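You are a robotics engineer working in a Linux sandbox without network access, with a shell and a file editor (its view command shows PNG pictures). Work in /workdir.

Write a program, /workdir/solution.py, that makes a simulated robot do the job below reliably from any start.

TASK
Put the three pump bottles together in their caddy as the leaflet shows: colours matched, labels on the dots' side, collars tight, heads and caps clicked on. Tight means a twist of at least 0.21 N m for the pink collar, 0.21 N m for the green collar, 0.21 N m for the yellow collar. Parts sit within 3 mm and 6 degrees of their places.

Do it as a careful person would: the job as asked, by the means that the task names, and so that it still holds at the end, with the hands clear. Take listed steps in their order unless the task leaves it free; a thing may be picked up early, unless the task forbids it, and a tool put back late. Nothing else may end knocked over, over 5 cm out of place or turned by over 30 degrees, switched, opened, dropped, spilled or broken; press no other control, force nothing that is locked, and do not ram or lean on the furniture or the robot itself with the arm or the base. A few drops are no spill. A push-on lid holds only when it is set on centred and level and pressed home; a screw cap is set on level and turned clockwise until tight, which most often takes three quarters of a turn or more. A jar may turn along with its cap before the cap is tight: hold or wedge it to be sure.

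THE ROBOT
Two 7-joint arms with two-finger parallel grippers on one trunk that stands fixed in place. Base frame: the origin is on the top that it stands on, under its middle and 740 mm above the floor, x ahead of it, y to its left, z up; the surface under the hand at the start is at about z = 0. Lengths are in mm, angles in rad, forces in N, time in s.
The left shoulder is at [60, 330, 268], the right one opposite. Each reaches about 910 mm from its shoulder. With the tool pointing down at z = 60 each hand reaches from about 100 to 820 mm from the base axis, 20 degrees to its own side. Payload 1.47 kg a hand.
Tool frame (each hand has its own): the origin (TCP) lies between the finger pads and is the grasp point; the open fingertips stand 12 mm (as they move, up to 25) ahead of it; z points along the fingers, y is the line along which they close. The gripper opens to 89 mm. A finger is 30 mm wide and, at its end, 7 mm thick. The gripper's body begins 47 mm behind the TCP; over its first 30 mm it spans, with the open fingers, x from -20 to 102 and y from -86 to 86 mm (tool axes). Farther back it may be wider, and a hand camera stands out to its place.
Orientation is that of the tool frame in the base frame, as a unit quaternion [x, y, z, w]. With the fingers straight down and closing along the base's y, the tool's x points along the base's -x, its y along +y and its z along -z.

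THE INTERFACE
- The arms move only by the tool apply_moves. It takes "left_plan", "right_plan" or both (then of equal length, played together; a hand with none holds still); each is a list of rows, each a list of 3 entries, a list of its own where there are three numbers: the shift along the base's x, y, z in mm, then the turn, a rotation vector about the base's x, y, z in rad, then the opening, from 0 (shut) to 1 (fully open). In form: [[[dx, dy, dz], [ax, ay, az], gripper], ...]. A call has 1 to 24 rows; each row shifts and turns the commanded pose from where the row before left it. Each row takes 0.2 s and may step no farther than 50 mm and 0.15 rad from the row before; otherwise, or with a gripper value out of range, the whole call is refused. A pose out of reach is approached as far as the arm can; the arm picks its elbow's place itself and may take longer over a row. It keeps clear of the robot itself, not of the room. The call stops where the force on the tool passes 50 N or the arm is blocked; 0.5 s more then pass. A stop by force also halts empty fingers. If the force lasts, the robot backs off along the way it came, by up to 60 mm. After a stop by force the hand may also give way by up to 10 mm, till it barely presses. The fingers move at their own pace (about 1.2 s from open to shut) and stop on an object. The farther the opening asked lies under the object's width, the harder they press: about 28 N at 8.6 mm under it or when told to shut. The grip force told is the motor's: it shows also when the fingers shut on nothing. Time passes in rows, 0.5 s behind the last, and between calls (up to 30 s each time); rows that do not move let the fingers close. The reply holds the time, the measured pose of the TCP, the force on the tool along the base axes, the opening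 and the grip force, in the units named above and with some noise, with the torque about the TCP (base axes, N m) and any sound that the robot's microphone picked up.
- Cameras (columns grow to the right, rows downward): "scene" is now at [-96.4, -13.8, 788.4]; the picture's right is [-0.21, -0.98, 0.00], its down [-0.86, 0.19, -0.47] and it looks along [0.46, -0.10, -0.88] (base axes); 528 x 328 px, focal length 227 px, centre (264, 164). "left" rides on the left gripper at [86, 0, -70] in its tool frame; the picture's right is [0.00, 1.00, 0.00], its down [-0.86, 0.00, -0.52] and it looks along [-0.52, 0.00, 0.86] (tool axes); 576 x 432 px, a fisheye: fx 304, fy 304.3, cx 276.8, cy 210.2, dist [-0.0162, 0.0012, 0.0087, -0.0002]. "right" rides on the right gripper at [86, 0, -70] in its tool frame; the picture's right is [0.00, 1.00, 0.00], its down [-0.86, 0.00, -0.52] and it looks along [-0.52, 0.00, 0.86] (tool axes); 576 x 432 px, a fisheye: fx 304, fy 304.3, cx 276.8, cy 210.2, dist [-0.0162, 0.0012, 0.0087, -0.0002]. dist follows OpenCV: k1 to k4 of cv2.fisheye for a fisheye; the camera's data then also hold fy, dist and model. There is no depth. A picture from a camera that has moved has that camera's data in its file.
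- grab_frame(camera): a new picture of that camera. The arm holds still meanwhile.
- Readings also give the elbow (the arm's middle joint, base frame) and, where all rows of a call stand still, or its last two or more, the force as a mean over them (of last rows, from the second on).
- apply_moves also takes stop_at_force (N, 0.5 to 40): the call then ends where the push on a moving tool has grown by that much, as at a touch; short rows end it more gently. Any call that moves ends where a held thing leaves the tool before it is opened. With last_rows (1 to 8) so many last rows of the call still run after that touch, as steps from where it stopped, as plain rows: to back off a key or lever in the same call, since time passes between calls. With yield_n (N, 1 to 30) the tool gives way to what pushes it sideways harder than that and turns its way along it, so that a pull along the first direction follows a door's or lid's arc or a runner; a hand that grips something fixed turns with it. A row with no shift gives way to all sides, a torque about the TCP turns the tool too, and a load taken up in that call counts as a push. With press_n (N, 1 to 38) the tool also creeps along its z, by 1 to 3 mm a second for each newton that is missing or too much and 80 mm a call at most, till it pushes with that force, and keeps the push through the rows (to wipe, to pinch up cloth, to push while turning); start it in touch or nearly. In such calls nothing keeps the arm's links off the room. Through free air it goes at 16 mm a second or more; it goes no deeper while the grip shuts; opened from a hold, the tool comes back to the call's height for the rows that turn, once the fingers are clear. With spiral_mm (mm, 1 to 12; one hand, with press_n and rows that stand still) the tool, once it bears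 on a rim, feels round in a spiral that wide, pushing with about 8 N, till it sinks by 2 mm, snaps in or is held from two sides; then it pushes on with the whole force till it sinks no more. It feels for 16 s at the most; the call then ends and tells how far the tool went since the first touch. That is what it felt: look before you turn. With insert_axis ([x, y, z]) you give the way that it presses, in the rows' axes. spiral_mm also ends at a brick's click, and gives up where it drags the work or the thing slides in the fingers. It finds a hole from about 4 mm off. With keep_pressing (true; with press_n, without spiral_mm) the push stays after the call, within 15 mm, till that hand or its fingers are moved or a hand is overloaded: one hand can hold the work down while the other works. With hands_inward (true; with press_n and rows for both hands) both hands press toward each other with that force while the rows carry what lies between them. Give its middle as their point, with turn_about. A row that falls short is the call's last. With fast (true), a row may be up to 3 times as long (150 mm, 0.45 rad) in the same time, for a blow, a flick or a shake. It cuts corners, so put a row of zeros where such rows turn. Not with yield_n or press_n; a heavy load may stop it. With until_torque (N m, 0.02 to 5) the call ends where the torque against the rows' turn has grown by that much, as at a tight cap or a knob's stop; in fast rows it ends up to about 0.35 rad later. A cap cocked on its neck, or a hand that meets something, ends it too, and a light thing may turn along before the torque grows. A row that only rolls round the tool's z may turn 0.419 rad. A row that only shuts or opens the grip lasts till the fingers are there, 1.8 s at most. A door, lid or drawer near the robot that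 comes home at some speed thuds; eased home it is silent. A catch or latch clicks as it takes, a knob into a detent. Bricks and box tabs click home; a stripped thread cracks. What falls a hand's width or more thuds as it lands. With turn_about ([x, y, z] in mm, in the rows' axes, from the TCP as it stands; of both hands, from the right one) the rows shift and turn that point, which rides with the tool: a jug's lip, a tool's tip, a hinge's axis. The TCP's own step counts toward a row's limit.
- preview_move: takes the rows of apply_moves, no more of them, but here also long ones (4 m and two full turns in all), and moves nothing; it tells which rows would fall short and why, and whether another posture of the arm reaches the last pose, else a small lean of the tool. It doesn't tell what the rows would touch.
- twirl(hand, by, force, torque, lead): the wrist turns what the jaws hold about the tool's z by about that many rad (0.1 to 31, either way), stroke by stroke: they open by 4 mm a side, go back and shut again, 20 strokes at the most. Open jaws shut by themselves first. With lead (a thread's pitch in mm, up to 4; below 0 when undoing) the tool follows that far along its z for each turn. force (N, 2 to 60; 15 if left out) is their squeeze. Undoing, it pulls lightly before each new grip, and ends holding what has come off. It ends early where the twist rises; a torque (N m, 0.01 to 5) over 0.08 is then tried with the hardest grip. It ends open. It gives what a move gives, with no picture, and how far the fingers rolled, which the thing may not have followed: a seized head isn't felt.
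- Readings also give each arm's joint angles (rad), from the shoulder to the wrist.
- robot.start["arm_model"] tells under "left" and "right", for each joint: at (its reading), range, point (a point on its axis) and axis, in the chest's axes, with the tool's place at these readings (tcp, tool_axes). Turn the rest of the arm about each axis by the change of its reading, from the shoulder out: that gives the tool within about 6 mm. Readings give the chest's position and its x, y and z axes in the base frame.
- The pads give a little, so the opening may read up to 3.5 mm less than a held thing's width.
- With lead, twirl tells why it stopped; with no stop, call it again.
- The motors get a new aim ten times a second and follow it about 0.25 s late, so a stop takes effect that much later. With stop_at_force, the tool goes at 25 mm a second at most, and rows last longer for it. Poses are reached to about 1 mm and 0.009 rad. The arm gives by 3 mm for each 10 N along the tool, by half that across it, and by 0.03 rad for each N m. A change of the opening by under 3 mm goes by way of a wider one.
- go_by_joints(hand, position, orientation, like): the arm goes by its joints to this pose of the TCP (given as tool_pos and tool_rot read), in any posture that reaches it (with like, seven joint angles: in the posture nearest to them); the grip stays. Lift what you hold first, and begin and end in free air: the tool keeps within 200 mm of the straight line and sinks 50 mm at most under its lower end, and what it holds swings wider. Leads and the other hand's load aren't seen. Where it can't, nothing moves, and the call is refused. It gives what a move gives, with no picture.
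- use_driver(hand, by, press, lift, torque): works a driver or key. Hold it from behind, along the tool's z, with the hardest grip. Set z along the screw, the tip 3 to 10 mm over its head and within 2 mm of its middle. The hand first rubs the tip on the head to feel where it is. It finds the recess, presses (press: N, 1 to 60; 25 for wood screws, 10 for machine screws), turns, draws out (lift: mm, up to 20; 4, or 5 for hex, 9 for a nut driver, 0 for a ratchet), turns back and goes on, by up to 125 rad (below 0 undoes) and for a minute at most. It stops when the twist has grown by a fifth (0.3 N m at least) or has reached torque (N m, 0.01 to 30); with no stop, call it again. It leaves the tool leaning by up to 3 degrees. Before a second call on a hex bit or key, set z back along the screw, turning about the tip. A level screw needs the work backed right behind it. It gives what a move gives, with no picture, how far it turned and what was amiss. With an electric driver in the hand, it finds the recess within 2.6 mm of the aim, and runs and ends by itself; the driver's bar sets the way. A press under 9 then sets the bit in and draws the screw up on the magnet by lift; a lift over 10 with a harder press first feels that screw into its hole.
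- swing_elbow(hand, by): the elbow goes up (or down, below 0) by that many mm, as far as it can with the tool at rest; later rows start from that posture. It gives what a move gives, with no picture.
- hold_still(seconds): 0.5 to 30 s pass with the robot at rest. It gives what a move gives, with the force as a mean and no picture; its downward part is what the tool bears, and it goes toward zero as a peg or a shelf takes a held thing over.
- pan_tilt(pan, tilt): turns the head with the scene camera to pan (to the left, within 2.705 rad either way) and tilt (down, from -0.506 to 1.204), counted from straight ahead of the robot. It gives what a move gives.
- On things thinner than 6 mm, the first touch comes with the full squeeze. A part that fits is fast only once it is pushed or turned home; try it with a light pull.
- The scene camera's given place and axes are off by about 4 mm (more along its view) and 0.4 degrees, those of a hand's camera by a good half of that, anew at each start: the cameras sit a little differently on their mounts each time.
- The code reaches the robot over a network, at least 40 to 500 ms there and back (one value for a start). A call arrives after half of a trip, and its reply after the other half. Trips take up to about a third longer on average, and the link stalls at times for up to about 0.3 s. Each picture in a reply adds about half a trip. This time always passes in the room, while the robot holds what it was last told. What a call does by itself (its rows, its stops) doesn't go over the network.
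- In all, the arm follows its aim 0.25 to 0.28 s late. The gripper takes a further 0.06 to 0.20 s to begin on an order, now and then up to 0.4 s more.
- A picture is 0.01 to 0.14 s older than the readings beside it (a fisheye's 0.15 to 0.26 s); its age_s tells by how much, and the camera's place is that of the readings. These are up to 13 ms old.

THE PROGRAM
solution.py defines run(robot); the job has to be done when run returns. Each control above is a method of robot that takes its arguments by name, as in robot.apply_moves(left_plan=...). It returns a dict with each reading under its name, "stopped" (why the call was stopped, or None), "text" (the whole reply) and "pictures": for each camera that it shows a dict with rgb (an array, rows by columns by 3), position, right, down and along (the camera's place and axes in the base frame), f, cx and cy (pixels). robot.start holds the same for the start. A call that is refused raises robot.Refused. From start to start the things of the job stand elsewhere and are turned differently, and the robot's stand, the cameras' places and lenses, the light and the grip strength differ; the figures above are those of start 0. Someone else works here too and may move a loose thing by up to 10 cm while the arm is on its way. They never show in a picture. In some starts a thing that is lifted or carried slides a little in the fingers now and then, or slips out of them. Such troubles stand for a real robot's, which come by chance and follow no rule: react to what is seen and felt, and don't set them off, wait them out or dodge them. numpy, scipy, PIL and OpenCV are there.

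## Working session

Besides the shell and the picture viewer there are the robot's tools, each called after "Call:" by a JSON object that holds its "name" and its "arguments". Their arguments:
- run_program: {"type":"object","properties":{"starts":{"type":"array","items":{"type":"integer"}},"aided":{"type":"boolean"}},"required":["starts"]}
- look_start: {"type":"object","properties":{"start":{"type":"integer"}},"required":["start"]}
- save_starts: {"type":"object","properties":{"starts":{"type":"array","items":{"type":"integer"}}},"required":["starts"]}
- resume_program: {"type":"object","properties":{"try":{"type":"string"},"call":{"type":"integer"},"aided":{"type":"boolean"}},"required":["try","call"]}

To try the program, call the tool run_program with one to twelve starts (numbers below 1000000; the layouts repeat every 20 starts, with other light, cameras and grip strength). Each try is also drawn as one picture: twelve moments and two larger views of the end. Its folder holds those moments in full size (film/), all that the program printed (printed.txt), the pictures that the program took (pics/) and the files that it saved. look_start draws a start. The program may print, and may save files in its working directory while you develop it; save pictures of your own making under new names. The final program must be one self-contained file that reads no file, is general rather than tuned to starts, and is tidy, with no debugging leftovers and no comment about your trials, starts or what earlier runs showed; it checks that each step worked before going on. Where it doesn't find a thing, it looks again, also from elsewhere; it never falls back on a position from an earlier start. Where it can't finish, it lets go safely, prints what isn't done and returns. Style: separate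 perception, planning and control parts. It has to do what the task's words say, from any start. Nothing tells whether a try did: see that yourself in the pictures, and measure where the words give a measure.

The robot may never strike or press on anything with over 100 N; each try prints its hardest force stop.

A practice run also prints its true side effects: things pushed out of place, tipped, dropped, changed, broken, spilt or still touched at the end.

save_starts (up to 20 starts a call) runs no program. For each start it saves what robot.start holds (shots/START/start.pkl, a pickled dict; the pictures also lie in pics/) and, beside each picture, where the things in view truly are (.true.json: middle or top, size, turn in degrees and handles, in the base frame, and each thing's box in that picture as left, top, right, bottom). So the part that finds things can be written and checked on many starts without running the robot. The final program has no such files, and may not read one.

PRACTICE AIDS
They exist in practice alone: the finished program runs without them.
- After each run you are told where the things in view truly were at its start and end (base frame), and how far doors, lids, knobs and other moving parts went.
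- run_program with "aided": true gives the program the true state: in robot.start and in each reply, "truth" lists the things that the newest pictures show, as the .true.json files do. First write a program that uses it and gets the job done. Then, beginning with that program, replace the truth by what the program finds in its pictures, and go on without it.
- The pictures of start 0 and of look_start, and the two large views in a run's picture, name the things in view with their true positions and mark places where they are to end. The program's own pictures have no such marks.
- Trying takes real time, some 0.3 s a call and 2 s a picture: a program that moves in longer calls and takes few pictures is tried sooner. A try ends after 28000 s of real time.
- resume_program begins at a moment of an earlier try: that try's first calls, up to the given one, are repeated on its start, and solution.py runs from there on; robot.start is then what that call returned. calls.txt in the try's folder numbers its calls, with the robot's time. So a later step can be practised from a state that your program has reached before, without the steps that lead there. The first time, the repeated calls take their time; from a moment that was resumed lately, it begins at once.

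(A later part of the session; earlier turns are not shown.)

```bash
cd /workdir && sed -n 400,765p src/c_perception.py
```

```text
    def quality(self, thing, views):
        """The share of the thing's visible outline that lies on edges in the pictures."""
        edges = self.edges(thing, views, 3)
        on_edge = sum(np.exp(-(each.offsets / 1.3) ** 2).sum() for each in edges)
        return on_edge / (sum(each.expected for each in edges) + 5)

    def mark_score(self, thing, pose, views):
        """How well the pictures show labels, nozzles, rims and holes where this pose puts them."""
        others = Solid.union(other.solid for other in self.things([thing]))
        body = thing.shape.solid.only([0]).at(pose)
        score = 0.0
        for mark in thing.shape.marks:
            name = thing.colour if mark.layer == "tint" else mark.layer
            points = to_outer(pose, mark.points)
            total, weight = 0.0, 0.04
            for view in views:
                pixels, seen = view.project(points)
                towards = view.eye - points
                if mark.normals is None:
                    weights = np.isinf(body.first_hit(view.eye, points, 1.5)) * 1.0
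                else:
                    weights = np.maximum((mark.normals @ pose[:3, :3].T * unit(towards)).sum(1) - 0.2, 0)
                weights *= seen * (250 / norm(towards)) ** 2
                if not weights.any():
                    continue
                weights *= Solid.union([others, view.robot_solid]).first_hit(view.eye, points) > 1
                values = view.layer(name, view.colours(pixels[None]))[0]
                if mark.reference is not None:
                    reference = view.project(to_outer(pose, mark.reference))[0]
                    values = values - view.layer(name, view.colours(reference[None]))[0]
                total += (weights * np.clip(values - mark.threshold, -0.25, 0.25)).mean()
                weight += weights.mean()
            score += mark.gain * total / weight
        return score

    def choose_lookalike(self, thing):
        """Turns the thing to the one among its like poses that its marks speak for.

        Gives their score, and its lead over the best pose that is turned clearly otherwise.
        """
        views = self.views_of(thing, 30 if thing.kind == "bottle" else 4)
        poses = [thing.pose @ lookalike for lookalike in thing.shape.lookalikes]
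        scores = [self.mark_score(thing, pose, views) + 0.4 * (pose[2, 2] > 0.5) for pose in poses]
        thing.pose = poses[np.argmax(scores)]
        rivals = [score for score, pose in zip(scores, poses) if np.trace(pose[:3, :3].T @ thing.pose[:3, :3]) < 2.2]
        return max(scores), max(scores) - max(rivals, default=-1.0)

    def resting_heights(self, thing, place, rotation):
        """The heights at which the part's lowest point may be; an upright pump can only hang."""
        if thing.kind == "pump" and rotation[2, 2] > 0.95:
            return [RACK_HEIGHT + thing.shape.vertices[:, 2].min()]
        return self.supports(place) if place[2] < RACK_HEIGHT else []

    def resting_prior(self, thing, lean=0.27, gap=4.5):
        """The prior for a part that stands or lies flat on a surface, if it does within that lean and gap."""
        shape, rotation = thing.shape, thing.pose[:3, :3]
        up = rotation[2]
        lying_round = thing.kind != "bottle" and abs(up[2]) < 0.7
        flat = unit(up * [1, 1, 0]) if lying_round else np.round(up / abs(up).max() * 0.51)
        correction = np.cross(rotation @ flat, Z)
        if norm(correction) > lean:
            return None
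        pose = turned(thing.pose, correction, thing.middle)
        solid_vertices = shape.blocks[0].corners if thing.kind == "head" else shape.vertices
        bottom = to_outer(pose, solid_vertices)[:, 2].min()
        drop = min((height - bottom for height in self.resting_heights(thing, thing.middle, rotation)), key=abs)
        if abs(drop) > gap:
            return None
        along = unit(pose[:3, 2] * [1, 1, 0]) if lying_round else X
        axes = np.column_stack([along, np.cross(Z, along), Z])
        return Prior(shifted(pose, Z * drop), axes, [15, 15, 0.1, 0.3 if lying_round else 0.002, 0.002, 0.3])

    def refine(self, part, reaches=(5, 3, 2)):
        """Fits a loose part to the pictures that show it."""
        views = self.views_of(part)
        sway = 0.01 if part.kind == "pump" and tilt_of(part.pose) < 0.1 else 0.3
        self.fit([(part, views, loose_prior(part.pose, angle=sway))], reaches)
        marks, lead = self.choose_lookalike(part)
        self.fit([(part, views, loose_prior(part.pose, angle=sway))], (2, 2))
        quality, prior = self.quality(part, views), self.resting_prior(part)
        fits = [Fit(quality + 0.05 * marks, quality, lead, part.pose)]
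        if prior:
            part.pose = prior.anchor
            self.fit([(part, views, prior)], (3, 2, 2))
            quality = self.quality(part, views)
            fits.append(Fit(quality + 0.05 * marks + 0.08, quality, lead, part.pose))
        best = max(fits, key=lambda fit: fit.merit)
        part.pose = best.pose
        return best

    # -- Finding things

    def evidence(self, thing, views):
        """For each view, where it shows the thing's colour and how much each pixel counts."""
        known = [other for other in self.things([thing]) if other.kind not in ("leaflet", "post")]
        twins = [other for other in known if other.colour == thing.colour]
        big = [other.solid for other in self.things() if other.kind in ("leaflet", "post")]
        triples = []
        for view in views:
            values = np.clip(view.layer(thing.colour) / thing.shape.tint * 3 - 0.9, 0, 1)
            weights = view.free_pixels(Solid.union([view.robot_solid, *big])) * ~view.cover(twins)
            triples.append((view, values, weights * np.where(view.cover(known), 0.3 + 0.7 * values, 1)))
        return triples

    def candidate_places(self, thing, evidence, near):
        """The places at which the pictures agree most on a patch of the thing's colour and size."""
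        heights = [{"bottle": 25, "cap": 25, "pump": RACK_HEIGHT + 8}.get(thing.kind, 11)]
        if near is not None:
            heights += [CADDY_HEIGHT + 10] + [8] * (thing.kind == "pump")
        radius = {"bottle": 22, "cap": 17, "collar": 13}.get(thing.kind, 7) / 4
        found = []
        for height in heights:
            grid = self.table_grid(4, height)
            votes = vote(evidence, grid)
            scores = ndimage.gaussian_filter(votes, radius / 2)
            scores -= 0.6 * ndimage.gaussian_filter(votes, radius * 1.8)
            if near is not None:
                scores *= 1 / (1 + (norm((grid - near)[..., :2]) / 400) ** 2)
            found += [(scores[index], grid[index]) for index in peaks(scores, 3, 9)]
        found.sort(key=lambda entry: -entry[0])
        return [place for score, place in found[:3] if score > max(0.08, 0.5 * found[0][0])]

    def find(self, part, near=None):
        """Searches the pictures that still hold for the part, and gives the best fit."""
        fits = [NO_FIT if part.pose is None else self.refine(part)]
        views = [view for view in self.views if view.number >= part.since]
        evidence = self.evidence(part, views)
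        matches = []
        for place in self.candidate_places(part, evidence, near):
            shown = [triple for triple in evidence if triple[0].project(place)[1]]
            matches += match_template(shown, part, place,
                                      lambda rotation: self.resting_heights(part, place, rotation))
        matches.sort(key=lambda match: -match[0])
        for score, pose in matches[:7]:
            if score > 0.75 * matches[0][0]:
                part.pose = pose
                fits.append(self.refine(part, (6, 4, 3, 2)))
        best = max(fits, key=lambda fit: fit.merit)
        if best.pose is not None and best.quality < 0.6 and (part.kind != "pump" or tilt_of(best.pose) > 0.1):
            for twist in np.vstack([np.eye(3), -np.eye(3)]) * [0.2, 0.2, 0.4]:
                part.pose = best.pose @ turned(np.eye(4), twist, part.shape.middle)
                fits.append(self.refine(part, (9, 7, 5, 4, 3, 2)))
            best = max(fits, key=lambda fit: fit.merit)
        part.pose = best.pose if best.quality > FAIR_FIT else None
        return best

    def learn_table_colour(self):
        grid = self.table_grid(12, 0).reshape(-1, 3)
        for camera in self.cameras.values():
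            logs = []
            for view in (view for view in self.views if view.camera is camera):
                pixels, seen = view.project(grid)
                seen &= view.robot_solid.first_hit(view.eye, grid) > 1
                logs.append(np.log(view.colours(pixels[None])[0][seen] + 1.0))
            logs = np.vstack(logs)
            camera.balance(np.exp(np.median(logs - logs[:, 1:2], 0) + np.median(logs[:, 1])))

    def find_table(self):
        """Finds the table's edges, which also tell where the walls are."""
        grid = lattice(np.arange(-260, 860, 4), np.arange(-1060, 860, 4), [0])[:, :, 0]
        evidence = [(view, view.layer("luma"), view.free_pixels(view.robot_solid)) for view in self.views]
        luma = vote(evidence, grid, 0.01)
        corner = grid[0, 0, :2].copy()
        for axis, cells in enumerate((TABLE_SIZE // 4).astype(int)):
            slopes = ndimage.gaussian_filter1d(luma, 1, axis, order=1)
            steps = abs(np.clip(slopes, -0.08, 0.08).mean(1 - axis))
            corner[axis] += 4 * np.argmax(steps[:-cells] + steps[cells:])
        self.table = np.array([corner, corner + TABLE_SIZE])

    def find_leaflet(self):
        """Finds the leaning sheet from its print: the plane that holds most of the raised features."""
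        points = triangulate_features(self.views)
        points = points[(points[:, 2] > 25) & (points[:, 2] < 275) & (abs(points[:, 0] - 550) < 250)]
        feet = points - points[:, 2:] * LEAFLET_SHEET[:3, 2] / LEAFLET_SHEET[2, 2]
        best, best_angle = feet[:0], 0.0
        for angle in np.arange(-0.3, 0.3, 0.01):
            depths = feet @ level(angle)
            for depth in np.arange(300, 700, 3):
                if (abs(depths - depth) < 5).sum() > len(best):
                    best, best_angle = feet[abs(depths - depth) < 5], angle
        if len(best) >= 15:
            axes = turn(Z * best_angle)
            depths, sides = (best @ axes)[:, :2].T
            sides = max((sides[(sides >= start) & (sides < start + 420)] for start in sides), key=len)
            middle = [np.median(depths), (sides.min() + sides.max()) / 2, 0]
            self.leaflet.pose = make_pose(axes @ middle, axes)
            views = self.views_of(self.leaflet, 10)
            play = max(210 - np.ptp(sides) / 2, 4)
            poses = [self.leaflet.pose @ make_pose(Y * side) for side in np.arange(-play, play, 2)]
            self.leaflet.pose = max(poses, key=lambda pose: self.quality(self.leaflet.at(pose), views))

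    def find_caddy(self):
        """Finds the caddy by the rims of its three pockets, then the side that has the dots."""
        caddy = self.caddy
        views = [view for view in self.views if view.number >= caddy.since]
        evidence = []
        for view in views:
            luma = view.layer("luma")
            detail = np.clip(luma - cv2.GaussianBlur(luma, (0, 0), 6), -0.2, 0.2)
            evidence.append((view, detail, view.free_pixels(view.robot_solid)))
        grid = self.table_grid(2.5, CADDY_HEIGHT, 60)
        relief = vote(evidence, grid, 1.5).astype(np.float32)
        span = np.arange(-44, 45) * 2.5
        pockets = Solid.of(caddy.shape.contours[1:])
        scores = []
        for angle in circle(72)[:36]:
            flat = lattice(span, span, [CADDY_HEIGHT]).reshape(-1, 3) @ turn(Z * angle)
            inside = Solid(pockets.frames, pockets.halves + Z * 50, pockets.radii).distance(flat)
            kernel = (np.sign(inside) * (abs(inside) < 6)).reshape(len(span), -1)
            scores.append(cv2.filter2D(relief, -1, kernel - (kernel != 0) * kernel.sum() / abs(kernel).sum()))
        results = []
        for index, row, column in peaks(np.array(scores), 3, 9):
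            caddy.pose = make_pose(grid[row, column] * [1, 1, 0], turn(Z * circle(72)[index]))
            views = self.views_of(caddy, 8)
            self.fit([(caddy, views, upright_prior(caddy.pose))], (6, 4, 3))
            results.append((self.quality(caddy, views), caddy.pose))
        quality, pose = max(results, key=lambda result: result[0])
        caddy.pose = pose
        return quality

    def dots_score(self, pose):
        """How strongly the pictures show the three dots where this pose of the caddy puts them."""
        score = 0.0
        for colour, x in POCKETS.items():
            dot = to_outer(pose, [[x, -38, 20]])
            others = Solid.union(part.solid for part in self.things([self.caddy]))
            total, weight = 0.0, 0.1
            for view in self.views_of(self.caddy, 20):
                pixels, seen = view.project(dot)
                facing = -pose[:3, 1] @ unit(view.eye - dot[0]) - 0.2
                if seen[0] and facing > 0 and Solid.union([others, view.robot_solid]).first_hit(view.eye, dot) > 1:
                    total += facing * (min(view.layer(colour, view.colours(pixels[None]))[0, 0], 0.3) - 0.1)
                    weight += facing
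            score += total / weight
        return score

    def orient_caddy(self):
        """Turns the caddy's frame so that the dots face its -y; gives the lead over the other way."""
        poses = [self.caddy.pose, self.caddy.pose @ make_pose(rotation=turn(Z * math.pi))]
        scores = [self.dots_score(pose) for pose in poses]
        self.caddy.pose = poses[np.argmax(scores)]
        return abs(scores[0] - scores[1])

    def find_boards(self):
        self.boards = []
        wood = Thing("board", "wood")
        grid = self.table_grid(5, BOARD_HEIGHT)
        votes = vote(self.evidence(wood, self.views), grid)
        scores = ndimage.uniform_filter(votes, 49, mode="constant")
        for index in peaks(scores, 2, 60):
            if scores[index] > 0.35:
                board = Thing("board", "wood", make_pose(grid[index] * [1, 1, 0]))
                self.fit([(board, self.views_of(board, 8), upright_prior(board.pose))], (14, 10, 7, 5, 3, 2))
                self.boards.append(board)

    def find_rack(self):
        """The rack is where the pumps hang in a row; two of them are enough to tell."""
        fits = [self.find(self.parts["pump", colour]) for colour in COLOURS]
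        feet = [fit.pose[:3, 3] * [1, 1, 0] for fit in fits if fit.quality > NO_MATCH]
        options = []
        for first, second in itertools.permutations(feet, 2):
            for pitches in (1, 2):
                if abs(norm(second - first) - pitches * RACK_PITCH) < 7:
                    pose = make_pose(first + (second - first) / pitches, turn(Z * (heading(second - first) + TAU / 4)))
                    rack = self.rack.at(pose)
                    filled = (norm(np.array(feet) - pose[:3, 3]) < RACK_PITCH + 7).sum()
                    options.append((filled + pitches / 20 + self.quality(rack, self.views_of(rack)), pose))
        self.rack.pose = max(options, key=lambda option: option[0], default=(0, None))[1]

    def find_parts(self):
        """Finds the loose parts, the big ones first so that they are not mistaken for the small."""
        for kind in ("bottle", "pump", "cap", "collar", "head"):
            for colour in COLOURS:
                part = self.parts[kind, colour]
                if not part.seated:
                    self.find(part, part.last_place)

    def calibrate(self):
        """Learns how the cameras sit on their mounts from the caddy and the parts that rest flat."""
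        jobs = [(self.caddy, self.views_of(self.caddy, 24), upright_prior(self.caddy.pose))]
        for part in self.parts.values():
            prior = part.pose is not None and part.kind in ("bottle", "collar") and self.resting_prior(part, 0.02, 1.0)
            if prior:
                jobs.append((part, self.views_of(part, 10), prior))
        self.fit(jobs, (5, 3, 2, 2), calibrate=True)

    # -- Keeping up with changes

    def still_there(self, part, first):
        """Whether the pictures from that number on show the part where it is believed to be.

        None if they show too little of that place.
        """
        trial = part.at(part.pose)
        trial.since = first
        if sum(edges.expected for edges in self.edges(trial, self.views_of(trial), 2)) < 25:
            return None
        return self.refine(trial, (7, 5, 3, 2)).quality > FAIR_FIT and norm(trial.middle - part.middle) < 4

    def update(self, part, first):
        """Fits the part anew, forgetting the pictures before that number if it has moved since."""
        if part.pose is not None:
            part.last_place = part.middle
            if self.still_there(part, first) is False:
                part.since = max(part.since, first)
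        return self.find(part, part.last_place)

    def update_neighbours(self, part, place, first):
        """Looks in the newest pictures for other parts near a place that are not where they were."""
        for other in self.loose_parts():
            if other is not part and norm((other.middle - place)[:2]) < 260 and self.still_there(other, first) is False:
                trial = other.at(None)
                trial.since = first
                if self.find(trial, other.middle).quality > GOOD_FIT and norm(trial.middle - other.middle) < 130:
                    other.pose, other.since = trial.pose, first

    def follow(self, thing, riders, views):
        """Fits something in the set to new pictures and shifts what sits on it along; gives the quality."""
        trial = thing.at(thing.pose)
        for reaches in ((5, 3, 2), (14, 10, 7, 5, 3, 2)):
            self.fit([(trial, views, upright_prior(thing.pose, 15.0 if thing is self.caddy else 1.5))], reaches)
            quality = self.quality(trial, views)
            if quality > FAIR_FIT:
                change = trial.pose @ inverse(thing.pose)
                for each in [thing] + riders:
                    each.pose = change @ each.pose
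                break
        return quality

    def follow_set(self, colour, views):
        """Fits the caddy, then the bottle and the pump of that colour; tells whether the caddy was there."""
        seated = [part for part in self.parts.values() if part.seated]
        if self.follow(self.caddy, seated, views) <= FAIR_FIT:
            return False
        stack = [part for part in seated if part.colour == colour]
        for index, part in enumerate(stack[:2]):
            if part.kind == "bottle" or len(stack) == 3:
                self.follow(part, stack[index + 1:] if index == 0 else [], views)
        return True

    def seat_error(self, part, views):
        """By how much the pictures show the part above its seat, leaning, and turned; None if they do not show it."""
        seat = self.seat(part)
        trial = part.at(seat)
        spin = 0.15 if part.kind == "head" else 0.01
        self.fit([(trial, views, Prior(seat, np.eye(3), [0.4, 0.4, 6, 0.03, 0.03, spin]))], (12, 8, 5, 3, 2, 2))
        if self.quality(trial, views) < FAIR_FIT:
            return None
        shift, rotation = difference(trial.pose, seat)
        return shift[2], norm(rotation[:2]), rotation[2]

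    def fit_hold(self, part, tool, hold, view):
        """How the part sits between the fingers: its pose in the tool frame, and whether it has slid."""
        anchor = tool @ hold
        along = anchor[:3, 2] if abs(hold[1, 2]) < 0.5 else tool[:3, 2]
        axes = np.column_stack([np.cross(tool[:3, 1], along), tool[:3, 1], along])
        spin = 0.15 if part.kind == "head" else 0.005
        fits = []
        for across, lengthwise, swing, reaches in ((0.8, 0.25, 0.01, (5, 3, 2)), (6, 6, 0.2, (20, 14, 9, 6, 4, 3, 2))):
            trial = part.at(anchor)
            self.fit([(trial, [view], Prior(anchor, axes, [across, 0.3, lengthwise, 0.006, swing, spin]))], reaches)
            fits.append((self.quality(trial, [view]), trial))
        (firm_quality, firm), (free_quality, free) = fits
        slid = free_quality > firm_quality + 0.15 or norm(firm.middle - part.at(anchor).middle) > 1.8
        return inverse(tool) @ (free if slid else firm).pose, slid
```

```bash
cd /workdir && cat src/d_planning.py
```

```text
# ======================================================================================
# Planning
# ======================================================================================

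HIGH = 345.0  # at this height a hand passes over everything on the table
REACH = 720.0
STRIDE, TURN_STRIDE = 36.0, 0.13
FAR = 25.0  # gaps beyond this are not told apart
TRAVEL_GAP, TIGHT_GAP = 14.0, 2.0

# Where a part is held: a height on its axis, how far the fingertips reach past that point,
# the width there, and the stretch of the axis along which the pads may bear.
Grip = namedtuple("Grip", "height depth width stretch")
GRIPS = {"bottle": Grip(62, 10, 46.0, (5, 80)), "pump": Grip(10, 6, 13.0, (3, 17)),
         "collar": Grip(9, 6, 31.0, (0, 18)), "head": Grip(7.5, 4, 17.0, (0, 15)),
         "cap": Grip(46, 9, 38.7, (8, 64))}
# How far above its seat a part is clear of what it goes into or onto.
ENTRY_HEIGHTS = {"bottle": 35.0, "pump": 104.0, "collar": 46.0, "head": 11.5, "cap": 62.5}
# Leans from which a squat part, let go on its rim, settles upright.
SETTLING_LEANS = {"collar": (0.25, 0.5), "head": (0.2, 0.4)}

# hold is the part's pose in the tool frame; attitude is the tool's rotation for setting the part
# down on the table, or None if it goes straight into the set.
Grasp = namedtuple("Grasp", "hold width opening attitude")
Route = namedtuple("Route", "poses joints")
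Delivery = namedtuple("Delivery", "route goal")


def pointing_down(position, looking):
    """The tool's pose with the fingers down and its camera looking along that heading."""
    return make_pose(position, turn(Z * looking) @ np.diag([-1.0, 1, -1]))


def backed_off(tool, distance):
    return shifted(tool, -tool[:3, 2] * distance)


def tool_tilt(rotation):
    return math.acos(np.clip(-rotation[2, 2], -1, 1))


def standoff(part, grasp):
    """How far the open hand must be drawn back from the grasp to be clear of the part."""
    return max(40.0, 40 - to_outer(grasp.hold, part.shape.vertices)[:, 2].min())


def lift_height(part):
    hanging = part.kind == "pump" and tilt_of(part.pose) < 0.5
    return ENTRY_HEIGHTS["pump"] + 12 if hanging else 50.0 if part.middle[2] > 55 else 35.0


def clamped(hold, part):
    """The part's pose in the tool frame once the shutting pads have centred and squared it."""
    middle = to_outer(hold, Z * GRIPS[part.kind].height)
    closing = hold[1, :3]
    if abs(closing[2]) > 0.7 or part.kind == "bottle":
        square_on = np.round(closing / abs(closing).max() * 0.51)
    else:
        square_on = unit(closing * [1, 1, 0])
    return shifted(turned(hold, np.cross(hold[:3, :3] @ square_on, Y), middle), Y * -middle[1])


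def righting_pose(part):
    """About where the hand has to be to take a lying part in order to stand it up."""
    top = heading(part.pose[:3, 2])
    place = to_outer(part.pose, Z * GRIPS[part.kind].height) + Z * 25
    return turned(pointing_down(place, top), level(top + math.pi / 2) * 0.8, place)


def sweep(start, goal, spin=None, base=None):
    """Poses from start to goal, turning by spin about the vertical, along an arc if a base is given."""
    if spin is None:
        spin = wrap(heading(goal[:3, 1]) - heading(start[:3, 1]))
    rest = turn_vector((turn(Z * spin) @ start[:3, :3]).T @ goal[:3, :3])
    first, last = start[:3, 3], goal[:3, 3]
    count = math.ceil(max(norm(last - first) * (1 if base is None else 1.25) / STRIDE,
                          (abs(spin) + norm(rest)) / TURN_STRIDE, 1e-6))
    poses = []
    for share in np.arange(1, count + 1) / count:
        position = first + share * (last - first)
        if base is not None:
            radius = np.interp(share, [0, 1], [norm((end - base)[:2]) for end in (first, last)])
            bearing = np.interp(share, [0, 1], [heading(end - base) for end in (first, last)])
            position = base + radius * level(bearing) + position[2] * Z
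        poses.append(make_pose(position, turn(Z * spin * share) @ start[:3, :3] @ turn(rest * share)))
    return poses


def best_first(candidates, surcharge):
    """Yields (cost, item) candidates by rising cost plus surcharge, which is worked out only as needed.

    The surcharge function gives an extra cost with the item to yield, or None to reject it.
    """
    waiting = []
    for index, (cost, item) in enumerate(sorted(candidates, key=lambda candidate: candidate[0])):
        while waiting and waiting[0][0] <= cost:
            yield heapq.heappop(waiting)[2]
        verdict = surcharge(item)
        if verdict is not None:
            heapq.heappush(waiting, (cost + verdict[0], index, verdict[1]))
    while waiting:
        yield heapq.heappop(waiting)[2]


def towards(wanted, weight=2.0):
    """A cost of the headings from which a camera may look."""
    return lambda looking: weight * abs(wrap(looking - wanted))


def crowding_cost(gap):
    return 12 / gap ** 1.5 - 12 / FAR ** 1.5


class Body:
    """A hand with its opening and its load, in the tool frame."""

    def __init__(self, opening, part=None, hold=None):
        self.solid, self.probes = self.bare(round(min(opening, FULL_OPENING)))
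        if part is not None:
            self.solid = Solid.union([self.solid, part.shape.solid.at(hold)])
            self.probes = np.vstack([self.probes, to_outer(hold, part.shape.vertices)])
        self.low, self.high = self.probes.min(0) - FAR, self.probes.max(0) + FAR

    @staticmethod
    @functools.lru_cache(maxsize=None)
    def bare(opening):
        blocks = finger_blocks(opening) + HAND_BODY + HAND_CAMERA
        return Solid.of(blocks), np.vstack([block.corners for block in blocks])

    def distance(self, tool, points):
        local = to_inner(tool, points)
        return self.solid.distance(local[((local > self.low) & (local < self.high)).all(1)]).min(initial=FAR)


class Workspace:
    """What one arm has to keep clear of, and the routes that do so."""

    def __init__(self, scene, arm, other_arm, without=()):
        self.arm = arm
        self.floor = 85.0 if all(scene.parts["bottle", colour].seated for colour in COLOURS) else 125.0
        cloud = np.vstack([thing.cloud for thing in scene.things(without)])
        self.cloud = cloud[np.argsort(cloud[:, 2])]
        self.boards = Solid.union(board.solid for board in scene.boards)
        self.board_rims = np.vstack([np.zeros((0, 3))] + [
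            board.cloud[board.shape.solid.distance(board.shape.cloud * [1, 1, 0] + Z * 4) > -0.5]
            for board in scene.boards])
        self.robot = Solid.union([other_arm, Solid.of(arm.blocks(arm.zero)).only([0, -1])])
        self.tall = Solid.union([other_arm] + [thing.solid for thing in scene.things()
                                               if thing.kind in ("leaflet", "post")])

    def gap(self, tool, body):
        """The hand's distance from everything. Table and boards are known best, so they count triple."""
        probes = to_outer(tool, body.probes)
        low, high = probes.min(0) - FAR, probes.max(0) + FAR
        cloud = self.cloud[np.searchsorted(self.cloud[:, 2], low[2]):]
        cloud = cloud[(cloud[:, 0] > low[0]) & (cloud[:, 0] < high[0])
                      & (cloud[:, 1] > low[1]) & (cloud[:, 1] < high[1])]
        gap = min(body.distance(tool, cloud), 3 * probes[:, 2].min())
        near = self.robot.only(norm(self.robot.frames[:, :3, 3] - tool[:3, 3]) < norm(self.robot.halves) + 290)
        gap = min(gap, near.distance(probes).min() - 8)
        if probes[:, 2].min() < BOARD_HEIGHT + FAR / 3:
            gap = min(gap, 3 * self.boards.distance(probes).min(), 3 * body.distance(tool, self.board_rims))
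        return gap

    def arm_is_clear(self, joints, tool, body):
        if joints is None or self.arm.slack(joints) < 0.06 or abs(joints[5]) < 0.12 or joints[3] < 0.55:
            return False
        spine = self.arm.spine(joints)
        points = np.vstack([np.linspace(start, end, 7) for start, end in zip(spine[1:], spine[2:])])
        room = self.arm.LINK_RADIUS + 8
        if self.tall.distance(points).min() < room or body.distance(tool, points[:7]) < 0:
            return False
        low = points[points[:, 2] < 160 + room]
        return all(point[2] > room + BOARD_HEIGHT and norm(self.cloud - point).min() > room for point in low)

    def trace(self, joints, poses, body, gap):
        """The joints after the poses, or None if the arm cannot pass them with that gap."""
        for pose in poses:
            joints = self.arm.follow(joints, pose)
            if not self.arm_is_clear(joints, pose, body) or self.gap(pose, body) < gap:
                return None
        return joints

    def route(self, joints, start, goal, body):
        """A straight move if that is clear, else the lowest clear way up, across and down.

        The way across stays higher than any loose part, wherever that may have been put meanwhile.
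        """
        spin = wrap(heading(goal[:3, 1]) - heading(start[:3, 1]))
        swing = heading(goal[:3, 3] - self.arm.base) - heading(start[:3, 3] - self.arm.base)
        spin += TAU * round((joints[6] + swing - spin) / TAU)
        end_gap = min(self.gap(start, body), self.gap(goal, body))
        if norm(goal[:3, 3] - start[:3, 3]) < 130 or start[2, 3] > goal[2, 3] + 60:
            poses = sweep(start, goal, spin)
            end = self.trace(joints, poses, body, np.clip(end_gap - 1, 0.5, TRAVEL_GAP))
            if end is not None:
                return Route(poses, end)
        safe = self.floor - min((body.probes @ end[2, :3]).min() for end in (start, goal))
        lowest = max(start[2, 3], goal[2, 3], safe)
        heights = np.append(np.arange(lowest, 430, 28.0), np.arange(lowest - 40, max(goal[2, 3] + 30, safe), -40.0))
        for height, base in itertools.product(heights, (None, self.arm.base)):
            over_start, over_goal = (shifted(end, Z * (height - end[2, 3])) for end in (start, goal))
            legs = [sweep(start, over_start), sweep(over_start, over_goal, spin, base), sweep(over_goal, goal)]
            if any(self.gap(pose, body) < TRAVEL_GAP for pose in legs[1][::-3] + [over_start]):
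                continue
            end = joints
            for leg, gap in zip(legs, (min(end_gap - 1, TIGHT_GAP), TRAVEL_GAP, min(end_gap - 1, 8))):
                end = end if end is None else self.trace(end, leg, body, gap)
            if end is not None:
                return Route([pose for leg in legs for pose in leg + leg[-1:]], end)
        return None

    def entry(self, goal):
        """The pose high over the table from which the hand comes down to the goal."""
        outward = (backed_off(goal, 120)[:3, 3] - self.arm.base) * [1, 1, 0]
        position = self.arm.base + unit(outward) * np.clip(norm(outward), 210, 540) + Z * HIGH
        return pointing_down(position, heading(goal[:3, 1]) - math.pi / 2)

    def reaches(self, goal, body):
        """Whether the arm can take up the pose, coming from its entry."""
        if norm((goal[:3, 3] - self.arm.base)[:2]) > REACH:
            return False
        entry = self.entry(goal)
        joints = self.arm.natural(entry)
        return (joints is not None and self.arm_is_clear(self.arm.follow(joints, goal, 12), goal, body)
                and self.gap(entry, body) >= TRAVEL_GAP)

    def route_from_entry(self, goal, body):
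        entry = self.entry(goal)
        return self.route(self.arm.natural(entry), entry, goal, body) if self.reaches(goal, body) else None


def grasp_frames(part):
    """Tool rotations in the part's frame that close across it or along it, with their pitch from its top."""
    rotation = part.pose[:3, :3]
    first = 0.0 if part.kind == "bottle" or tilt_of(part.pose) < 0.1 else heading(rotation[2]) + math.pi / 2
    closings = [level(first + angle) for angle in circle(4 if part.kind == "bottle" else 24)]
    for closing in closings + [Z, -Z] * (part.kind in SETTLING_LEANS):
        if abs(rotation[2] @ closing) > 0.45:
            continue
        approach = -Z if closing[2] == 0 else unit(-rotation[2] * [1, 1, 0])
        for pitch in np.radians(np.arange(-180, 180, 7.5)):
            z_axis = turn(closing * pitch) @ approach
            frame = np.column_stack([np.cross(closing, z_axis), closing, z_axis])
            if tool_tilt(rotation @ frame) < 1.1:
                yield frame, pitch if closing[2] == 0 else None


def release_attitudes(part, frame, pitch):
    """The ways to end a grasp, as (cost, tool rotation); the rotation is None for the way into the set."""
    tilt = tilt_of(part.pose)
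    if pitch is None:
        return [(22.0, part.pose[:3, :3] @ frame)] if abs(tilt - math.pi / 2) < 0.2 else []
    if part.kind == "pump":
        return [(3 * abs(pitch), None)] if abs(pitch) < 1.6 else []
    slant = 0.55 if part.kind == "bottle" and tilt < 0.3 else 0.01
    ends = [(6 * abs(pitch), None)] if abs(pitch) < slant else []
    leans = [(8.0, 0.0)]
    if tilt > 0.9:
        leans += [(8 + 3 * lean, lean) for lean in SETTLING_LEANS.get(part.kind, ())] + [(20.0, math.pi / 2)]
    for cost, lean in leans:
        attitude = frame @ turn(Y * -math.copysign(lean, pitch))
        if tool_tilt(attitude) < 1.1:
            ends.append((cost + 2 * tool_tilt(attitude) ** 2, attitude))
    return ends


def grasp_candidates(part):
    """All (cost, Grasp) by which the pads bear well on the part without touching what it rests on."""
    grip, shape = GRIPS[part.kind], part.shape
    floor = to_outer(part.pose, shape.vertices)[:, 2].min()
    axis = np.outer(np.arange(*grip.stretch) + 0.5, Z)
    for frame, pitch in grasp_frames(part):
        width = grip.width if pitch is not None else 2 * shape.blocks[0].half[2]
        tip = tip_reach(width)
        corners = lattice([-15, 15], [-width / 2 - 9, width / 2 + 9], [tip]).reshape(-1, 3)
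        cost = 2 * tool_tilt(part.pose[:3, :3] @ frame) ** 2
        if part.kind in ("bottle", "head"):
            cost += (0.6 if part.kind == "bottle" else 0) * abs(frame[0, 1])
            cost += (1.0 if part.kind == "head" else 0) * frame[1, 1] ** 2
        ends = release_attitudes(part, frame, pitch)
        if part.kind == "head" and abs(frame[1, 1]) > 0.55:
            ends = [end for end in ends if end[1] is not None]
        square_on = pitch is not None and abs(pitch) < 0.01
        for end_cost, attitude in ends:
            options = []
            for aside, less in itertools.product((0,) if square_on else (0, -8, 8), (0, 1.5, 3, 4.5, 6, 8, 11)):
                tool = make_pose(grip.height * Z - frame @ [aside, 0, tip - grip.depth + less], frame)
                hold = inverse(tool)
                on_pad = to_outer(hold, axis)
                contact = ((abs(on_pad[:, 0]) < 14) & (on_pad[:, 2] < tip) & (on_pad[:, 2] > tip - 37)).sum()
                if pitch is None:
                    contact = 2 * (grip.depth - less) + 8
                if contact < 6 or to_outer(part.pose @ tool, corners)[:, 2].min() < floor + 1:
                    continue
                if attitude is not None:
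                    bottom = (to_outer(hold, shape.vertices) @ attitude[2]).min()
                    if (corners @ attitude[2]).min() < bottom + 1:
                        continue
                options.append((cost + end_cost + 20 / contact + 0.1 * less + 0.03 * abs(aside),
                                Grasp(hold, width, None, attitude)))
            yield from sorted(options, key=lambda option: option[0])[:4]


class Planner:
    """Chooses looks, grasps and routes from what the scene believes."""

    def __init__(self, scene, arms):
        self.scene, self.arms = scene, arms
        self.parks = {hand: pointing_down(arm.base + [240, 0.7 * arm.base[1], HIGH], math.copysign(2.4, arm.base[1]))
                      for hand, arm in arms.items()}
        self.parked = {hand: Solid.union([Solid.of(arm.blocks(arm.natural(self.parks[hand]))),
                                          Body(FULL_OPENING).solid.at(self.parks[hand])])
                       for hand, arm in arms.items()}
        self.failures = []

    def workspace(self, hand, without=()):
        return Workspace(self.scene, self.arms[hand], self.parked[other_hand(hand)], without)

    def hands_for(self, place):
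        """The hands, the better placed one first."""
        return sorted(HANDS, key=lambda hand: norm((place - self.arms[hand].base)[:2]))

    def survey_poses(self, hand):
        """Poses from which one hand's camera sees its half of the table from all sides."""
        side = math.copysign(1, self.arms[hand].base[1])
        stops = [(250, 120, -0.1), (430, 100, 0.1), (330, 160, 1.2), (520, 330, 2.2), (400, 490, 1.9),
                 (210, 540, 3.3), (230, 130, 3.3), (420, 330, -1.57)]
        return [pointing_down((x, side * y, HIGH), side * looking) for x, y, looking in stops]

    def looks(self, hand, place, distances, heading_cost, lowest=0.0):
        """Yields lists of poses, best first, that show the place from those horizontal distances."""
        space, body = self.workspace(hand), Body(FULL_OPENING)
        things = [thing for thing in self.scene.things() if thing.solid.distance(place[None])[0] > 0]
        blockers = Solid.union([space.robot] + [thing.solid for thing in things])
        lowest = max(lowest, place[2] + 95, 150)
        options = [(heading_cost(looking) + (height - lowest) / 70 + extra / 50, (looking, height, extra))
                   for looking in circle(16) for height in np.arange(lowest, HIGH + 1, 35) for extra in (0, 50, 100, 150)]

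        def check(option):
            looking, height, extra = option
            poses = [pointing_down(place * [1, 1, 0] + (CAMERA_MOUNT[0, 3] - distance - extra) * level(looking)
                                   + Z * height, looking) for distance in distances]
            for pose in poses:
                eye = (pose @ CAMERA_MOUNT)[:3, 3]
                if (not 180 < norm((pose[:3, 3] - space.arm.base)[:2]) < 690
                        or norm((eye - place)[:2]) > 1.2 * (eye - place)[2]
                        or blockers.first_hit(eye, place[None], 6)[0] < 0.97 or space.gap(pose, body) < 18):
                    return None
            route = space.route_from_entry(poses[0], body)
            if route and space.trace(route.joints, sweep(poses[0], poses[-1]), body, TRAVEL_GAP) is not None:
                return 0, poses
            return None

        return best_first(options, check)

    def free_spots(self, part, place, count=5):
        """Flat, open places within reach of both hands, as (cost, point on the surface)."""
        grid = self.scene.table_grid(20, 0, 110).reshape(-1, 3)
        (near, far), (right, left) = TABLE
        reaches = np.array([norm(grid - arm.base) for arm in self.arms.values()])
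        grid = grid[(reaches.min(0) > 215) & (reaches.min(0) < 520) & (grid[:, 0] > near + 110)
                    & (grid[:, 0] < far - 100) & (grid[:, 1] > right + 100) & (grid[:, 1] < left - 100)]
        tall = Solid.union(thing.solid for thing in self.scene.things([part]))
        boards = Solid.union(board.solid for board in self.scene.boards)
        edge = Solid(boards.frames, boards.halves + Z * 200, boards.radii).distance(grid)
        room = np.min([tall.distance(grid + Z * height) for height in (12, 60, 112)], 0)
        reach = np.max([norm(grid - arm.base) for arm in self.arms.values()], 0)
        costs = (norm((grid - place)[:, :2]) / 250 + np.maximum(110 - room, 0) / 15
                 + np.maximum(reach - 620, 0) / 60 + 2 * ((edge > 0) & (edge < 50)))
        spots = []
        for index in np.argsort(costs):
            point = grid[index] + Z * BOARD_HEIGHT * (edge[index] < 0)
            if (abs(edge[index]) > 32 and room[index] > 40 and len(spots) < count
                    and all(norm(point - other) > 70 for _, other in spots)):
                spots.append((costs[index], point))
        return spots

    def goals(self, part, grasp, spots, tool):
        """The part's possible end poses with this grasp, as (cost, pose)."""
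        if grasp.attitude is None:
            seat = self.scene.seat(part)
            poses = [(0, seat @ make_pose(rotation=turn(Z * spin)))
                     for spin in circle(1 if part.kind in ("bottle", "head") else 16)]
        else:
            poses = []
            for (cost, spot), spin in itertools.product(spots, circle(12)):
                rotation = turn(Z * spin) @ grasp.attitude @ grasp.hold[:3, :3]
                bottom = (part.shape.vertices @ rotation[2]).min()
                poses.append((cost, make_pose(spot - rotation @ part.shape.middle * [1, 1, 0] - Z * bottom, rotation)))
        return [(cost + 0.25 * abs(wrap(heading(pose[:3, :3] @ grasp.hold[1, :3]) - heading(tool[:3, 1]))), pose)
                for cost, pose in poses]

    def delivery(self, space, joints, tool, part, grasp, spots=None):
        """The best way to carry the held part to over its seat, or to over a free spot."""
        carrying, open_hand = Body(grasp.width, part, grasp.hold), Body(grasp.width + 10)
        if spots is None and grasp.attitude is not None:
            spots = self.free_spots(part, tool[:3, 3])

        def check(goal):
            end = goal @ inverse(grasp.hold)
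            gap = min(space.gap(pose, open_hand) for pose in (end, backed_off(end, 45)))
            if tilt_of(goal) > 0.9 and space.gap(righting_pose(part.at(goal)), open_hand) < 8:
                return None
            return (crowding_cost(gap), goal) if gap > TIGHT_GAP and space.reaches(end, open_hand) else None

        for goal in itertools.islice(best_first(self.goals(part, grasp, spots, tool), check), 10):
            end = goal @ inverse(grasp.hold)
            over = shifted(end, Z * (ENTRY_HEIGHTS[part.kind] + 16 if grasp.attitude is None else 35))
            rest = sweep(over, end) + sweep(end, backed_off(end, standoff(part, grasp)))
            route = space.route(joints, tool, over, carrying)
            if route and space.trace(route.joints, rest, open_hand, 1) is not None:
                return Delivery(route, goal)
        return None

    def grasp(self, part):
        """The best hand and grasp for the next move of the part, or None."""
        ranges = {hand: norm((part.middle - arm.base)[:2]) for hand, arm in self.arms.items()}
        spaces = {hand: self.workspace(hand, [part]) for hand in HANDS if ranges[hand] < REACH}
        spots = self.free_spots(part, part.middle)
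        cloud = part.shape.cloud[::2]
        bulk = cloud[part.shape.solid.only([0]).distance(cloud) < 0.1] if part.kind == "head" else cloud

        def check(option):
            hand, grasp = option
            space, tool = spaces[hand], part.pose @ inverse(grasp.hold)
            if Body(grasp.width).distance(inverse(grasp.hold), bulk) < -1.2:
                return None
            reach = abs(to_outer(grasp.hold, cloud)[:, 1]).max() if part.kind == "head" else grasp.width / 2
            verdicts = []
            for play in (7, 3.5):
                body = Body(2 * (reach + play))
                gap = space.gap(tool, body)
                if gap > TIGHT_GAP:
                    gap = min([gap] + [space.gap(backed_off(tool, back), body) for back in (25, 55)])
                if gap > TIGHT_GAP:
                    verdicts.append((crowding_cost(gap) + 3 / play, grasp._replace(opening=2 * (reach + play))))
                if gap > 8:
                    break
            if not verdicts or not space.reaches(tool, body):
                return None
            cost, grasp = min(verdicts, key=lambda verdict: verdict[0])
            return cost + 4 * sum(self.alike(tool, failed) for failed in self.failures), (hand, grasp)

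        options = [(cost + ranges[hand] / 600, (hand, grasp)) for cost, grasp in grasp_candidates(part) for hand in spaces]
        for hand, grasp in itertools.islice(best_first(options, check), 400):
            if self.can_transfer(spaces[hand], part, grasp, spots):
                return hand, grasp
        return None

    @staticmethod
    def adjusted(grasp, planned, measured, kind):
        """The grasp for a part that was measured anew, where only a turn about its own axis does not matter."""
        shift, rotation = difference(measured, planned)
        if kind != "bottle" and (kind != "head" or grasp.attitude is not None):
            spin = turn_vector(planned[:3, :3].T @ measured[:3, :3])[2]
            grasp = grasp._replace(hold=grasp.hold @ make_pose(rotation=turn(Z * spin)))
            rotation = rotation - spin * planned[:3, 2]
        if norm(shift) > 6 or norm(rotation) > 0.3:
            return None
        return grasp

    def overhead_pose(self, load, joints, over):
        """Poses that bring the camera from beside the seat to above it, or None if there is no room."""
        space, body = self.workspace(load.hand), load.body
        place = (over @ load.grasp.hold)[:3, 3]
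        shift = (place - (over @ CAMERA_MOUNT)[:3, 3]) * [1, 1, 0]
        if norm(shift) > 45:
            for rise in (0, 15, 30):
                raised = shifted(over, Z * rise)
                poses = sweep(over, raised) + sweep(raised, shifted(raised, shift - unit(shift) * 25))
                if space.trace(joints, poses, body, 9) is not None:
                    return poses
        return None

    @staticmethod
    def alike(first, second):
        shift, rotation = difference(first, second)
        return norm(shift) < 15 and norm(rotation) < 0.25

    def can_transfer(self, space, part, grasp, spots):
        tool = part.pose @ inverse(grasp.hold)
        hover, lifted = backed_off(tool, standoff(part, grasp)), shifted(tool, Z * lift_height(part))
        body = Body(grasp.opening)
        route = space.route_from_entry(hover, body)
        if route is None:
            return False
        joints = space.trace(route.joints, sweep(hover, tool) + sweep(tool, lifted), body, 1)
        return joints is not None and self.delivery(space, joints, lifted, part, grasp, spots) is not None
```

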